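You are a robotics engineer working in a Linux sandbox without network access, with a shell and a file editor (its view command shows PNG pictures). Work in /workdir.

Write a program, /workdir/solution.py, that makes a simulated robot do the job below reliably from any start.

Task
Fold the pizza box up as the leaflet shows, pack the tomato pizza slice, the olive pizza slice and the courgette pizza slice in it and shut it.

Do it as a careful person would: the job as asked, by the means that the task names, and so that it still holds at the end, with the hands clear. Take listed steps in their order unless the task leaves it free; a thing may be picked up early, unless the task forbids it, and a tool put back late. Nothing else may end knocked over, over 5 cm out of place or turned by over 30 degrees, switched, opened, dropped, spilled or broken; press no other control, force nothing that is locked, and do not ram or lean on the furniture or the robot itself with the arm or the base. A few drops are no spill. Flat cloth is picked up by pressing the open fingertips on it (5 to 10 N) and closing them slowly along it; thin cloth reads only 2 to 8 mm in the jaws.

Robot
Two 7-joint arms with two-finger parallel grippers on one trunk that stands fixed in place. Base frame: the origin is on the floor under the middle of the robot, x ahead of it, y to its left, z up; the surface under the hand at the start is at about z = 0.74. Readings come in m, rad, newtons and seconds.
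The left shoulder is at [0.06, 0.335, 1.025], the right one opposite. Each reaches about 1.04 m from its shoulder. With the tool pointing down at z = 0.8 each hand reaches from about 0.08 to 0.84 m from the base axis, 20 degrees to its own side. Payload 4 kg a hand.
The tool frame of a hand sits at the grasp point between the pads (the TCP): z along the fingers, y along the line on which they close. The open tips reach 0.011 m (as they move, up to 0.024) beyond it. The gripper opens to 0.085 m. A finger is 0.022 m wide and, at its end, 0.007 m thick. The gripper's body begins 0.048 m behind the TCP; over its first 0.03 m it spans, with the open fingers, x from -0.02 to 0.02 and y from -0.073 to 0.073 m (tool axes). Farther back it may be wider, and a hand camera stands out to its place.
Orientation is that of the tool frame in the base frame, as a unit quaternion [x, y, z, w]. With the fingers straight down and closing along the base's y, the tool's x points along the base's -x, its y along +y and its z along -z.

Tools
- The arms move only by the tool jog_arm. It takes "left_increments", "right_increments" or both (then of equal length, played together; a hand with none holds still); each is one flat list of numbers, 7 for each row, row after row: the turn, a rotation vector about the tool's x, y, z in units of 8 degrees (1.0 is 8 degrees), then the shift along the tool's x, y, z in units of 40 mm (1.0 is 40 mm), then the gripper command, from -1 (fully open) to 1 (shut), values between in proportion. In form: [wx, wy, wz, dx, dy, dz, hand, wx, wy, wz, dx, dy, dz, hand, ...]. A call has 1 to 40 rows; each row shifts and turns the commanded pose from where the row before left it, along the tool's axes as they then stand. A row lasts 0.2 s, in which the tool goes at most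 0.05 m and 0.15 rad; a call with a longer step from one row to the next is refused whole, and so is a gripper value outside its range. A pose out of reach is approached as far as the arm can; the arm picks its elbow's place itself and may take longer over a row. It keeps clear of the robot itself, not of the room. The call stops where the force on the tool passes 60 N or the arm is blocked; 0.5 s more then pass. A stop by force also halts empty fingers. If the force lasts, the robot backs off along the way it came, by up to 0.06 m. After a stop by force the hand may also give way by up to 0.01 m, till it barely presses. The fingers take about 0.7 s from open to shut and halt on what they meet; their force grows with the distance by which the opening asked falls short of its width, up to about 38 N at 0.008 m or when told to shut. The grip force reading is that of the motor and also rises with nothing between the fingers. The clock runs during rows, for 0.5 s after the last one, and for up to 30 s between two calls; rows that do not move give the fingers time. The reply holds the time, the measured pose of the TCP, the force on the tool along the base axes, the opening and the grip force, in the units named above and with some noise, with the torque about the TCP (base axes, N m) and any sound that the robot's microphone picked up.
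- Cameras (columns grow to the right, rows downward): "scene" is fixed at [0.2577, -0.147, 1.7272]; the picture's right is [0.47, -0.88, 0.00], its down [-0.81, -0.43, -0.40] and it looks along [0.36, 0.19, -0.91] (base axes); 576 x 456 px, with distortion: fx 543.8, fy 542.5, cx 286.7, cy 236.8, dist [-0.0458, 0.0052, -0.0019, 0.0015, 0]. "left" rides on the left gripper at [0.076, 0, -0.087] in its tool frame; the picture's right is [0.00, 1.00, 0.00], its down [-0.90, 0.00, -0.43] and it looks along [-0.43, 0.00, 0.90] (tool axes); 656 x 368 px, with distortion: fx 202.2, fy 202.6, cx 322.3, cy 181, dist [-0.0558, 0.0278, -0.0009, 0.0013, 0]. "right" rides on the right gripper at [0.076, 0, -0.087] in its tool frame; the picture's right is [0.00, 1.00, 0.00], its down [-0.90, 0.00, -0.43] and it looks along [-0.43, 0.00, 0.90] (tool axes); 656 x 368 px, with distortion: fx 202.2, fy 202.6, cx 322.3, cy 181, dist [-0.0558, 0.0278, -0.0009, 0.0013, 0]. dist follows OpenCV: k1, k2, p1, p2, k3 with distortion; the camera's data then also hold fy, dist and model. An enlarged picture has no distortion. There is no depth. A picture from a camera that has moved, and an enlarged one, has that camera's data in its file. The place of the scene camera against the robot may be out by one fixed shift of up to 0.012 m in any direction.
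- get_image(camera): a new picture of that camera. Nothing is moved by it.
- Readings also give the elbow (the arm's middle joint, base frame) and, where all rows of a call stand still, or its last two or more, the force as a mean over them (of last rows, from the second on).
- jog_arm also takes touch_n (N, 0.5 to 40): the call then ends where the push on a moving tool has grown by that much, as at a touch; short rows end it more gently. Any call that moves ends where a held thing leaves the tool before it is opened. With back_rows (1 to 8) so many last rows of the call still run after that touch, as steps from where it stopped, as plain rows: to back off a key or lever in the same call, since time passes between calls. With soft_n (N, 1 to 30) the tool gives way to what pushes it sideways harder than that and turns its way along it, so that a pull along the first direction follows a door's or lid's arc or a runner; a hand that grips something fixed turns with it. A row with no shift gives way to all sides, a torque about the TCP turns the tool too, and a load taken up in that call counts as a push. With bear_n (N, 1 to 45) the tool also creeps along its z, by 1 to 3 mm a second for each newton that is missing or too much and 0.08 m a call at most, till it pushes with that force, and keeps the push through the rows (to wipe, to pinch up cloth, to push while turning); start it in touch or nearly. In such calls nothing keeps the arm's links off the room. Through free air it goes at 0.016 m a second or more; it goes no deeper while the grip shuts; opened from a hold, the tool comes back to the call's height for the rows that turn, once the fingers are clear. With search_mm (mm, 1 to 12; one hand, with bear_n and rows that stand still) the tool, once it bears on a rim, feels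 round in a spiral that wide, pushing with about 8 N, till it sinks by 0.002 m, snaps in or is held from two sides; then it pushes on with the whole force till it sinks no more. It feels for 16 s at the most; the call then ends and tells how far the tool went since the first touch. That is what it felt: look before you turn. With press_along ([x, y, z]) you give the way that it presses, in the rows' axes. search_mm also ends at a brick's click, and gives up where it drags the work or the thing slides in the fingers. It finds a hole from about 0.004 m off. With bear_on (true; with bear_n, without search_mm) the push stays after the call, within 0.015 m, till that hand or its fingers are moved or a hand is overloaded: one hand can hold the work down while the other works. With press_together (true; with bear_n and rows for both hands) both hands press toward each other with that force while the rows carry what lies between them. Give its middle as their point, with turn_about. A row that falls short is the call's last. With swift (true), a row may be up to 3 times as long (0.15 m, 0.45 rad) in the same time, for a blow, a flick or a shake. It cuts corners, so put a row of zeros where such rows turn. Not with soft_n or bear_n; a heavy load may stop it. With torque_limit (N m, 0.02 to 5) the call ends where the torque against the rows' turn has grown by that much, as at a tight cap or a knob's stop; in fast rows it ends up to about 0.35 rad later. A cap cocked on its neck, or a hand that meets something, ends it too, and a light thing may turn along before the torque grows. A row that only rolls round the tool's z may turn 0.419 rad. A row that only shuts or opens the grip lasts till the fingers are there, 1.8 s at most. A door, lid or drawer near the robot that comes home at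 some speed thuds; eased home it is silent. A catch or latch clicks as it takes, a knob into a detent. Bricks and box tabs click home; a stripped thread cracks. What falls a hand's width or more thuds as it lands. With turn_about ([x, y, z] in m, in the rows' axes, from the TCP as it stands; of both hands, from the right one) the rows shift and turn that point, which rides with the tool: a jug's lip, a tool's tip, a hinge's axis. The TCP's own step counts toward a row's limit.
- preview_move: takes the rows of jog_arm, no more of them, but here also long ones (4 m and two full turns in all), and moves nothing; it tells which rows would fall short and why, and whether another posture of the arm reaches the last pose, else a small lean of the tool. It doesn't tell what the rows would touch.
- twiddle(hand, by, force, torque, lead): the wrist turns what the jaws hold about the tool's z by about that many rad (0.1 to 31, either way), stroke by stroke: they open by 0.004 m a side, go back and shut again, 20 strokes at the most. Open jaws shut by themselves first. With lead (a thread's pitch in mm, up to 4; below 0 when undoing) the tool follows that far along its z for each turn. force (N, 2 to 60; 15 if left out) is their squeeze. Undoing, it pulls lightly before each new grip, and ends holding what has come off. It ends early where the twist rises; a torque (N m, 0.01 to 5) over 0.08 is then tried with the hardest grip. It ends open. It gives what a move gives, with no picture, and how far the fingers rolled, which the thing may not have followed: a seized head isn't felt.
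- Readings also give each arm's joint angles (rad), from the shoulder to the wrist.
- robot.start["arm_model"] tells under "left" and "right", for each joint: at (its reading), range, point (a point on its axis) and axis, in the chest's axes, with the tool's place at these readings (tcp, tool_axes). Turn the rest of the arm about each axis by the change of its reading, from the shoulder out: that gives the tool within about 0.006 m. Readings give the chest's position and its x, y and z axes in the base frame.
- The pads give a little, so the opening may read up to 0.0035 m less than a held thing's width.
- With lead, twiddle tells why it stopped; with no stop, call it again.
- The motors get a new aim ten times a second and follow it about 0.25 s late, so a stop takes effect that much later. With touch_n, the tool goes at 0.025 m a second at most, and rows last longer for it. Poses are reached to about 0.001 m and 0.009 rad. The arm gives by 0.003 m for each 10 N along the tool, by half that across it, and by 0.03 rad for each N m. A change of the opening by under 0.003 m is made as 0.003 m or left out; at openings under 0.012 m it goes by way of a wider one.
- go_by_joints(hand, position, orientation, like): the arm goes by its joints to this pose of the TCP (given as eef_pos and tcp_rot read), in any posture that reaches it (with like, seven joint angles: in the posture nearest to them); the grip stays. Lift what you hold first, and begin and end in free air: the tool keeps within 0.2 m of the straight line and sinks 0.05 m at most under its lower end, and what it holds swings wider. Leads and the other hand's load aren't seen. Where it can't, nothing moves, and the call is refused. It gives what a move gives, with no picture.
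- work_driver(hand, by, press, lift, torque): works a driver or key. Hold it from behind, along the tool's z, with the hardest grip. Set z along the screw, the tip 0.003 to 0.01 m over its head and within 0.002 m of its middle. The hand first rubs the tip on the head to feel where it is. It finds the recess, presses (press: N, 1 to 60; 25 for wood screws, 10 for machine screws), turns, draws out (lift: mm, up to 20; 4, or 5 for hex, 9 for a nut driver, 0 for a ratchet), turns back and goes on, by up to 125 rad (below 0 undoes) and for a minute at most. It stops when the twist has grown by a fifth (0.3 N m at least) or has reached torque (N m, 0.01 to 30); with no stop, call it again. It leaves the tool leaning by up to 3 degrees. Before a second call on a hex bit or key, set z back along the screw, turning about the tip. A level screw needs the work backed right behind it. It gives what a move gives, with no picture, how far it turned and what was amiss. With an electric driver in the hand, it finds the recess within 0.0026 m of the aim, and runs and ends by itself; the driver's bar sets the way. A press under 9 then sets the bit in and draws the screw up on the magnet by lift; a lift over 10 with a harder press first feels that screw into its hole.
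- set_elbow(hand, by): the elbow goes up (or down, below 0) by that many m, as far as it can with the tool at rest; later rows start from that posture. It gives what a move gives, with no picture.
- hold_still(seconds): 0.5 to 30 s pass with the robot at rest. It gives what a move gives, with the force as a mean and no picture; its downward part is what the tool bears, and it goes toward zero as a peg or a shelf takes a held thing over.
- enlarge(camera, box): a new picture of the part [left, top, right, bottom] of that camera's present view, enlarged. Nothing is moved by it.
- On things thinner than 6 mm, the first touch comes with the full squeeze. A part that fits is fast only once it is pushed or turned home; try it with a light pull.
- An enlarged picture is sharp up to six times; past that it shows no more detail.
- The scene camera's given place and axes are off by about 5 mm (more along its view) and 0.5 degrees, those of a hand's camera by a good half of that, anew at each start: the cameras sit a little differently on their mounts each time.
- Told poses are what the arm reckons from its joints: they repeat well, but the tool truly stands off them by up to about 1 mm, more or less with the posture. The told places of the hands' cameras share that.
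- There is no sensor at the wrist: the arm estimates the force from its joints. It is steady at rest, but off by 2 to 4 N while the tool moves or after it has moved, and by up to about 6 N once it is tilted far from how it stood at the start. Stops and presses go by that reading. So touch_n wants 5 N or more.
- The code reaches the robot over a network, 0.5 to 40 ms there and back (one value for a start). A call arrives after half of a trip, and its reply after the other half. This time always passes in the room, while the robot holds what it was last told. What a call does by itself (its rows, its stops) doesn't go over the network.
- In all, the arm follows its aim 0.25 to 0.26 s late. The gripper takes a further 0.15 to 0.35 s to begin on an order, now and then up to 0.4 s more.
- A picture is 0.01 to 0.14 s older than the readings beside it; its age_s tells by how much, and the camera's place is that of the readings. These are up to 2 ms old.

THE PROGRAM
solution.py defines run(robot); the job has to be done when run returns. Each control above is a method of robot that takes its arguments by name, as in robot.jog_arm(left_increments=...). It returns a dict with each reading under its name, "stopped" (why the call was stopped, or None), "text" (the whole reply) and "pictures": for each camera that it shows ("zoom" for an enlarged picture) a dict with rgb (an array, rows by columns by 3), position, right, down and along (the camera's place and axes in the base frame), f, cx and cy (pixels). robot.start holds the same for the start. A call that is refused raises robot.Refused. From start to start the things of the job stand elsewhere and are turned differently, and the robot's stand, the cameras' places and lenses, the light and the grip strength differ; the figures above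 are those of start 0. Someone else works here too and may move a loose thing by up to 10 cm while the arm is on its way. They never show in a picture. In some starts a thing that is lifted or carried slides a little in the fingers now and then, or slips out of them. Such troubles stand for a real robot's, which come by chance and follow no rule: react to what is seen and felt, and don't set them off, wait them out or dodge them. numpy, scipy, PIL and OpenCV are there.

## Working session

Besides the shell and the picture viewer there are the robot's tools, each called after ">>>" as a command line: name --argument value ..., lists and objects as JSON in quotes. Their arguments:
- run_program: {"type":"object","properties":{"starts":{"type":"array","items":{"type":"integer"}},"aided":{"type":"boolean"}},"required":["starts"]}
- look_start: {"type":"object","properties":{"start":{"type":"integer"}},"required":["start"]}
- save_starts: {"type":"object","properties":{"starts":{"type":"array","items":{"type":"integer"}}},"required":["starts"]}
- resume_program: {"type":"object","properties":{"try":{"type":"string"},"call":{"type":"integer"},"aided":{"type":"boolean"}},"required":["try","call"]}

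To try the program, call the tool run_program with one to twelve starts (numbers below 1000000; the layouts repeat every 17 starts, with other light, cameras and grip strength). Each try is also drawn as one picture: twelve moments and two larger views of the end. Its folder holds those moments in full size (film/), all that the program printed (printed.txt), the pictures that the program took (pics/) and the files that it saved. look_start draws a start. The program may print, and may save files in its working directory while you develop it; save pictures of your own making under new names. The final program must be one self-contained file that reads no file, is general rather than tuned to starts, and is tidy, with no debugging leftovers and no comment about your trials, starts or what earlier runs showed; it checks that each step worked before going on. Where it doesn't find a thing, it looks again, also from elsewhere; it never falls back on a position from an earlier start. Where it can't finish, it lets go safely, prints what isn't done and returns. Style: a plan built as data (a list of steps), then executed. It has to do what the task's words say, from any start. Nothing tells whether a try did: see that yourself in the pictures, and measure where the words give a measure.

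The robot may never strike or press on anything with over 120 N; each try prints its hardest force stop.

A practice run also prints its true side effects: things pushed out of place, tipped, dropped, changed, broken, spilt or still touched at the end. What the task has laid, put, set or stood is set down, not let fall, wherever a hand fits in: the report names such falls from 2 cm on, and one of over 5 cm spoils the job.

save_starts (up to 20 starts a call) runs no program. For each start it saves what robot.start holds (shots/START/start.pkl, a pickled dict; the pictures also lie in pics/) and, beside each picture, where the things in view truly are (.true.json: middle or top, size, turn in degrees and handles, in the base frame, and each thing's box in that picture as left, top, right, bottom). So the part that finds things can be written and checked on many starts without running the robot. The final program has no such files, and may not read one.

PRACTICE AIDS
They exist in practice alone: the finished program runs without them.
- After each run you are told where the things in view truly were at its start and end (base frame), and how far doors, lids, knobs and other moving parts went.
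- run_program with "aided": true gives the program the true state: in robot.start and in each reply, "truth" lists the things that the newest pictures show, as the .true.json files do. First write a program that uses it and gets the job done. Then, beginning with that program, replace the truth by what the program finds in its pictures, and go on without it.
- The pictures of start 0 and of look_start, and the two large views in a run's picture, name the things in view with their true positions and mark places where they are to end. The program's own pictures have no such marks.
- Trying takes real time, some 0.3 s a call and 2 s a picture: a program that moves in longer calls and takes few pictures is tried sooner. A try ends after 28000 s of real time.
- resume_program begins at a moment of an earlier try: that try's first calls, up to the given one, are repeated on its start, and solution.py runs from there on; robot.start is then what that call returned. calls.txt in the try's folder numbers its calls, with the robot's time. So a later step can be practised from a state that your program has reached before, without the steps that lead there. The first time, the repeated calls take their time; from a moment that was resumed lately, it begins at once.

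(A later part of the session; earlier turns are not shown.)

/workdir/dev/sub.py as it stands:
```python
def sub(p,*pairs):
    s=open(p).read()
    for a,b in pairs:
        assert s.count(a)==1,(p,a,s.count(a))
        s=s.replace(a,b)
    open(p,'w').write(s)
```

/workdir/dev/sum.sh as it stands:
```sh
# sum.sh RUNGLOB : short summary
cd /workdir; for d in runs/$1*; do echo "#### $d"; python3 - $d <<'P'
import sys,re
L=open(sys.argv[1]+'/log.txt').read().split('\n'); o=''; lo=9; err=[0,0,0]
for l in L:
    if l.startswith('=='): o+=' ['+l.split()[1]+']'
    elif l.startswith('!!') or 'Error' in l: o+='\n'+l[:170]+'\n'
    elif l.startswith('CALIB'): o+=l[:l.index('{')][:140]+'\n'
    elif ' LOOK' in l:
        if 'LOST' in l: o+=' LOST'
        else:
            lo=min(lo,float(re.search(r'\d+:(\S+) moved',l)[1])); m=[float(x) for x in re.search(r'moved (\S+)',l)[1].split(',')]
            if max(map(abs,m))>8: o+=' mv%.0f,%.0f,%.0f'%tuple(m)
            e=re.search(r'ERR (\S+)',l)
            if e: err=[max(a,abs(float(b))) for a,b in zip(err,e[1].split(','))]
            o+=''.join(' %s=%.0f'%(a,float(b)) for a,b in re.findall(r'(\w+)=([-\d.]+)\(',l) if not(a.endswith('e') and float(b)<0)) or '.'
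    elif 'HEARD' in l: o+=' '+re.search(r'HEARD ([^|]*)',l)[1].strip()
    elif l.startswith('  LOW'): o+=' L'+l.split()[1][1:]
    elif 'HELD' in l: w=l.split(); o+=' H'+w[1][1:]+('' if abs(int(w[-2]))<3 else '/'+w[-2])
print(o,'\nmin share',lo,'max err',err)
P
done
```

```bash
cd /workdir
sh dev/sum.sh 068 | grep -v -e '^$' -e CALIB | cut -c1-700
```

```text
#### runs/068_start2006
. [1]. mv12,-5,-2... [2].. ns=93 [3] fs=92 [4] fbe=90 [5] nbe=88 [6].. nfe=88 [7] ffe=88 [8] ns=93 [9] fs=91 [10] [11] iw=31 [12] click, click fw=90 wt=94 iw=86 [13].. [14].. nw=94 [15].. fag=91 [16] flp=50 [17].. l=15 [18] bw=42 l=18 [19] L.77 H.96 H.82 H.77. [20] L.73 H.97 H.82 H.82. [21]. [22] L.66 H.93 H.82 H.80. [23]. bw=88 l=93 flp=87 
min share 0.66 max err [0, 0, 0]
#### runs/068_start2007
. [1]. mv16,13,0... [2].. ns=93 [3] fs=92 [4] fbe=88 [5] nbe=87 [6].. nfe=87 [7] ffe=88 [8] ns=91 [9] fs=91 [10] [11] iw=34 [12] click, click fw=90 wt=94 iw=86 [13] [14].. nw=93 [15].. fag=94 [16] flp=51 [17]
!! lift the lid off the table: go_by_joints was refused: it found no way there; nothing moved
 l=1 [1].. l=15 [18] bw=41 l=20 [19] L.77 H.97 H.94 H.90. [20] L.76 H.98 H.95 H.92. [21]. [22] L.64 H.87 H.83 H.76 H.79. [23]. bw=87 l=94 flp=87 
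min share 0.73 max err [0, 0, 0]
#### runs/068_start2008
. [1]. mv-1,-16,-1. [2].. ns=94 [3] fs=93 [4] fbe=90 [5] nbe=89 [6].. nfe=88 [7] ffe=87 [8] ns=91 [9] fs=94 fs=90 [10] [11] iw=32 [12] click, click fw=90 wt=94 iw=86 [13].. [14].. nw=94 [15].. fag=93 [16] flp=52 [17].. l=13 [18] bw=42 l=19 [19] L.79 H.94 H.89 H.84. [20] L.75 H.95 H.90 H.85. [21]. [22] L.67 H.92 H.88 H.81. [23]. bw=86 l=94 flp=52 
min share 0.74 max err [0, 0, 0]
#### runs/068_start2009
. [1]. mv-9,-6,6... [2].. ns=94 [3] fs=92 [4] fbe=88 [5] nbe=87 [6].. nfe=88 [7] ffe=88 [8] ns=92 [9] fs=92 [10] [11] iw=32 [12] click, click fw=90 wt=94 iw=86 [13]. mv1,16,0. [14].. nw=94 [15].. fag=91 [16] flp=51 [17].. l=11 [18] bw=42 l=14 [19] L.78 H.97 H.82 H.79. [20] L.76 H.98 H.89 H.88. [21]. [22] L.66 H.94 H.83 H.80. [23]. bw=85 l=93 flp=112 
min share 0.69 max err [0, 0, 0]
#### runs/068_start2010
. [1]. mv11,1,-2... [2].. ns=94 [3] fs=93 [4] fbe=88 [5] nbe=90 [6].. nfe=88 [7] ffe=86 [8] ns=91 [9] fs=94 [10] [11] iw=31 [12] click, click fw=90 wt=94 iw=86 [13].. [14].. nw=93 [15].. fag=92 [16] flp=53 [17].. mv16,-56,6 l=8 mv2,-19,2 l=11 [18] mv34,-116,8 bw=10 l=7. mv1,8,-1. mv21,-32,9 bw=13 l=40.. bw=32 l=38 [19] L.83 H.94 H.90 H.90. [20] L.73 H.97 H.97 H.91. [21]. [22] L.61 H.95 H.94 H.91. [23]. bw=85 l=92 flp=136 
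min share 0.5 max err [0, 0, 0]
#### runs/068_start2011
. [1]. mv16,-3,-7... [2].. ns=93 [3] fs=94 [4] fbe=90 [5] nbe=92 [6].. nfe=85 [7] ffe=86 [8] ns=91 [9] fs=93 [10] [11] iw=34 [12] click, click fw=90 wt=94 iw=86 [13]. mv0,9,-1. [14].. nw=94 [15].. fag=92 [16] flp=55 [17].. l=16 [18] bw=46 l=16 [19] L.80 H.95 H.88 H.80. [20] L.77 H.98 H.88 H.86. [21]. [22] L.67 H.95 H.85 H.81. [23]. bw=88 l=93 flp=87 
min share 0.67 max err [0, 0, 0]
#### runs/068_start2012
. [1]. mv9,-5,2. [2].. ns=93 [3] fs=91 [4] fbe=89 [5] nbe=88 [6].. nfe=88 [7] ffe=88 [8] ns=91 [9] fs=93 [10] [11] iw=33 [12] click, click fw=90 wt=94 iw=86 [13]. mv2,10,0. [14].. nw=92 [15].. fag=91 [16] flp=52 [17].. l=15 [18] bw=43 l=19 [19] L.78 H.96 H.92 H.91. [20] L.78 H.97 H.93 H.86 H.87. [21]. [22] L.68 H.96 H.91 H.86. [23]. bw=88 l=93 flp=87 
min share 0.75 max err [0, 0, 0]
#### runs/068_start2013
. [1].. [2].. ns=94 [3] fs=92 [4] fbe=88 [5] nbe=86 [6].. nfe=88 [7] ffe=86 [8] ns=91 [9] fs=92 [10] [11] iw=33 [12] click, click fw=90 wt=94 iw=86 [13]. mv-0,12,-0. [14].. nw=96 [15].. fag=92 [16] flp=51 [17].. l=10 l=21 [18] bw=39 l=22 [19] L.80 H.96 H.94 H.88. [20] L.73 H.97 H.89 H.89. [21]. [22] L.63 H.95 H.87 H.88. [23]. bw=88 l=93 flp=87 
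min share 0.65 max err [0, 0, 0]
#### runs/068_start2014
. [1].. [2].. ns=93 [3] fs=93 [4] fbe=87 [5] nbe=87 [6].. nfe=86 [7] ffe=86 [8] ns=91 [9] fs=92 [10] [11] iw=32 [12] click, click fw=90 wt=94 iw=86 [13]. mv-1,13,-1. [14].. nw=94 [15].. fag=90 [16] flp=54 [17].. l=15 [18] bw=42 l=19 [19] L.81 H.96 H.89 H.88 H.87. [20] L.78 H.97 H.90 H.90. [21]. [22] L.66 H.95 H.84 H.82 H.83. [23]. bw=88 l=93 flp=87 
min share 0.71 max err [0, 0, 0]
#### runs/068_start2015
. [1]. mv9,-2,-4. [2].. ns=94 [3] fs=92 [4] fbe=88 [5] nbe=89 [6].. nfe=89 [7] ffe=87 [8] ns=91 [9] fs=93 [10] [11] iw=33 [12] click, click fw=90 wt=94 iw=86 [13]. mv-1,10,-2. [14].. nw=92 [15].. fag=94 [16] flp=52 [17].. l=15 [18] bw=39 l=22 [19] L.81 H.97 H.85 H.89. [20] L.76 H.98 H.87 H.92. [21]. [22] L.66 H.96 H.85 H.87. [23]. bw=88 l=93 flp=87 
min share 0.71 max err [0, 0, 0]
#### runs/068_start2016
. [1].. [2].. ns=94 [3] fs=93 [4] fbe=89 [5] nbe=90 [6].. nfe=86 [7] ffe=87 [8] ns=91 [9] fs=93 [10] [11] iw=33 [12] click, click fw=90 wt=94 iw=86 [13] [14].. nw=94 [15].. fag=91 [16] flp=51 [17].. l=11 [18] bw=44 l=15 [19] L.80 H.96 H.91 H.87. [20] L.79 H.98 H.91 H.89 H.88. [21]. [22] L.68 H.96 H.91 H.89. [23]. bw=88 l=93 flp=87 
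min share 0.7 max err [0, 0, 0]
#### runs/068_start2017
. [1]. mv13,1,-0. [2].. ns=94 [3] fs=92 [4] fbe=89 [5] nbe=88 [6].. nfe=88 [7] ffe=87 [8] ns=91 [9] fs=93 [10] [11] iw=33 [12] click, click fw=90 wt=94 iw=86 [13]. mv2,13,-0. [14].. nw=94 [15].. fag=92 [16] flp=50 [17].. l=18 [18] bw=42 l=20 [19] L.77 H.96 H.86 H.83. [20] L.74 H.97 H.87 H.81. [21]. [22] L.64 H.95 H.88 H.86 H.86. [23]. bw=88 l=93 flp=87 
min share 0.6 max err [0, 0, 0]
```

View /workdir/runs/068_start2010/film.png

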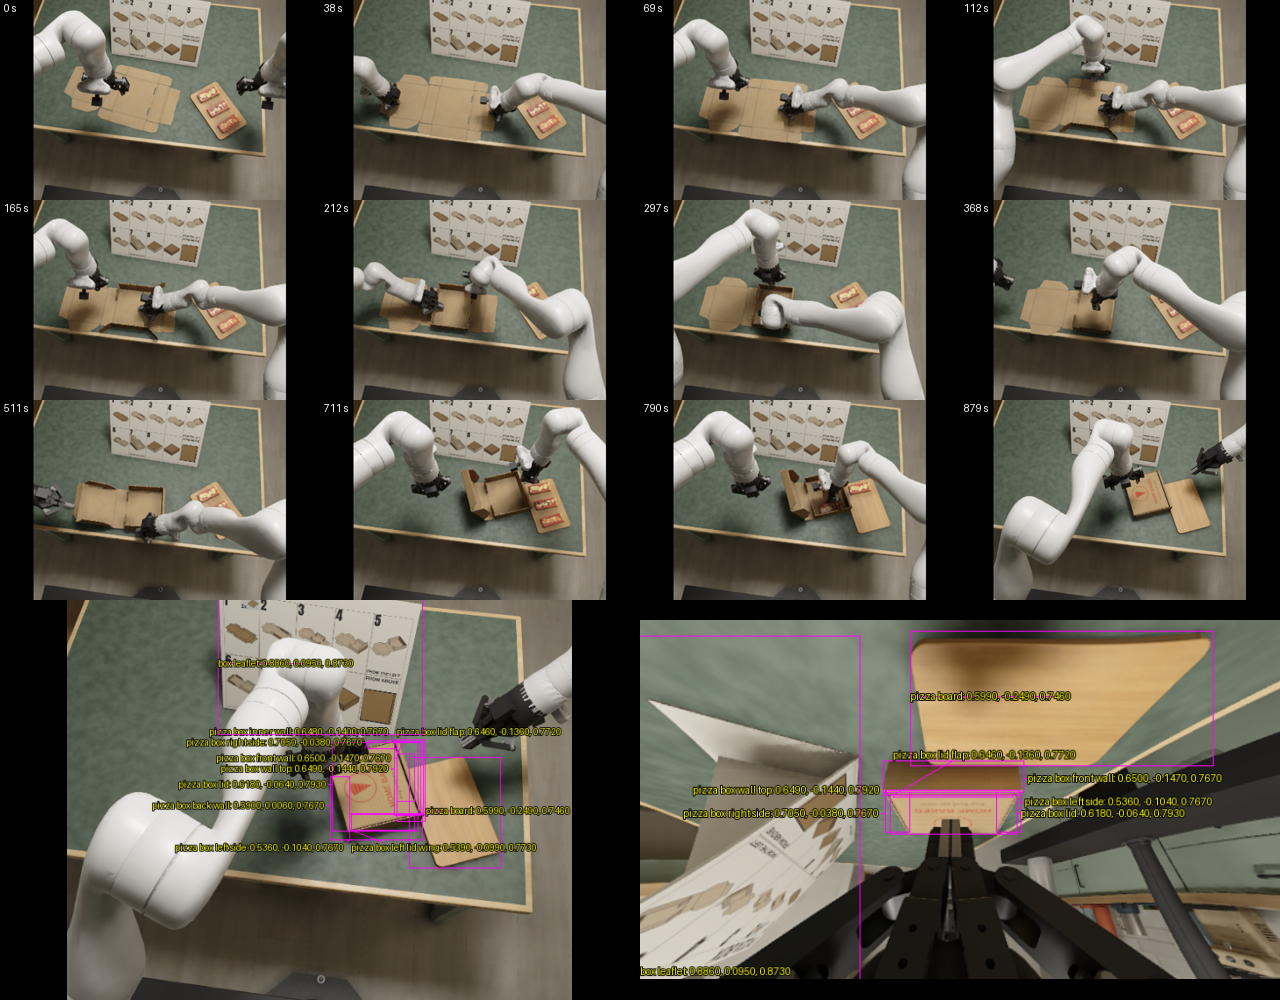

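```bash
cd /workdir; wc -l src/*.py; ls runs | tail -20
```

```text
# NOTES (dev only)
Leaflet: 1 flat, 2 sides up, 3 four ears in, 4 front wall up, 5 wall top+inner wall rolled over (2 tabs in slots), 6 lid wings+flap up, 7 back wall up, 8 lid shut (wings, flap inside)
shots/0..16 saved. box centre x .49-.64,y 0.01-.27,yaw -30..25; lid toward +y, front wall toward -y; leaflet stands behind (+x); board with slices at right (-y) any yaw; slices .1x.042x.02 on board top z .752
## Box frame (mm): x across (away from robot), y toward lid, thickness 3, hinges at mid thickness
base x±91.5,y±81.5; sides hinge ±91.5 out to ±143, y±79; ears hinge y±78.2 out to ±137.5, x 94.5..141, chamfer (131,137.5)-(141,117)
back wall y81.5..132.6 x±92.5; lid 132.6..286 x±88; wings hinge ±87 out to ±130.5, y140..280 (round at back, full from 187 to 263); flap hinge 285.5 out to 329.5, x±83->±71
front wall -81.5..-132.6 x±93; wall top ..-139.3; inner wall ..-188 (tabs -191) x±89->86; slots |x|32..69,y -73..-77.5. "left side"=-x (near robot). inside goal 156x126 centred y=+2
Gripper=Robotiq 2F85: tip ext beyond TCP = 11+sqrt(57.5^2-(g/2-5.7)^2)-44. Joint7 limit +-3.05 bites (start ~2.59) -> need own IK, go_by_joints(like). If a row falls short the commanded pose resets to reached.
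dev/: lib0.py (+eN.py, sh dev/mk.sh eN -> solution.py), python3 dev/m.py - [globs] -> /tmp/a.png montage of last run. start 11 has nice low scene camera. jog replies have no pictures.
dev/kin.py FK accurate to 0.5mm. Reach pointing down ~730mm from shoulder (60,+-335). Measured TCP includes deflection (contact = pose error; ~2.5N/mm along tool, 1.5 across). closed tip touches table at TCP z=764.0
sh dev/lg.sh prints log.txt of last run (print is redirected). Lifting a flat panel by friction on its edge with 3N fails (only 1.5deg).
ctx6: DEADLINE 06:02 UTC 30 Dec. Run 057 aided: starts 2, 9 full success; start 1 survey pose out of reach
ctx7: real vision wired in (watch mode); dev/mock.py N... = kinematic dry run
Run 058 (start1 watch): folding on real vision OK. Run 059 (22,20,29; 23 min for all three): 22, 20 OK; 29 olive broken: gripper sometimes (~1 in 6) kicks into 20N mode when closing 47->35 on a slice. sh dev/sum.sh RUN = summary
Run 062 (dev/g3.py; 12-start replies cost ~17k tokens!): kicks at ask 38..39 from 60: rate ~17%, 0 of 35 broke by kick; but dented slice with <=0.5N grip slid out in 3 of 35; pressing fingers on a slice (touch 8N x5) breaks it
ctx8: grip policy 38.5/38/37.3 + force check, low look, put_back, re-slide, global search, click check written. run 063 = watch batch
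Run 063 (21,23,24,25,27,45 watch): all OK but 23 (survey: views do not agree)
## ctx9: LEVELS LUT for bright cameras, edge strength 3.3*step-0.6
ctx9: ear sweep low & far (no self-lock), two-hand seat after clicks, SLIDE before crease (indices shift: 11 crease,12 lock,13 slide,14-15 wings,16 flap,17 lift,18 back,19 tom,20 oli,21 room,22 cou,23 shut); unworked ears scan <8
run 068 (watch build, unaided, 2006-2017): all shut, side effects none; 2010 box wandered to (0.62,-0.06) & pushed board 43mm -> investigate; 2007 go_by_joints refused once (recovered). dev/sub.py = sub(path,(old,new),...)
  204 src/a_geom.py
  265 src/b_rig.py
  166 src/c1_map.py
  168 src/c2_fit.py
   97 src/c3_slices.py
  119 src/c4_eyes.py
  776 src/d_steps.py
  182 src/z_dev.py
 1977 total
066_start1033
066_start23
067_start1002
067_start1007
067_start1017
067_start1025
067_start1029
067_start23
068_start2006
068_start2007
068_start2008
068_start2009
068_start2010
068_start2011
068_start2012
068_start2013
068_start2014
068_start2015
068_start2016
068_start2017
```

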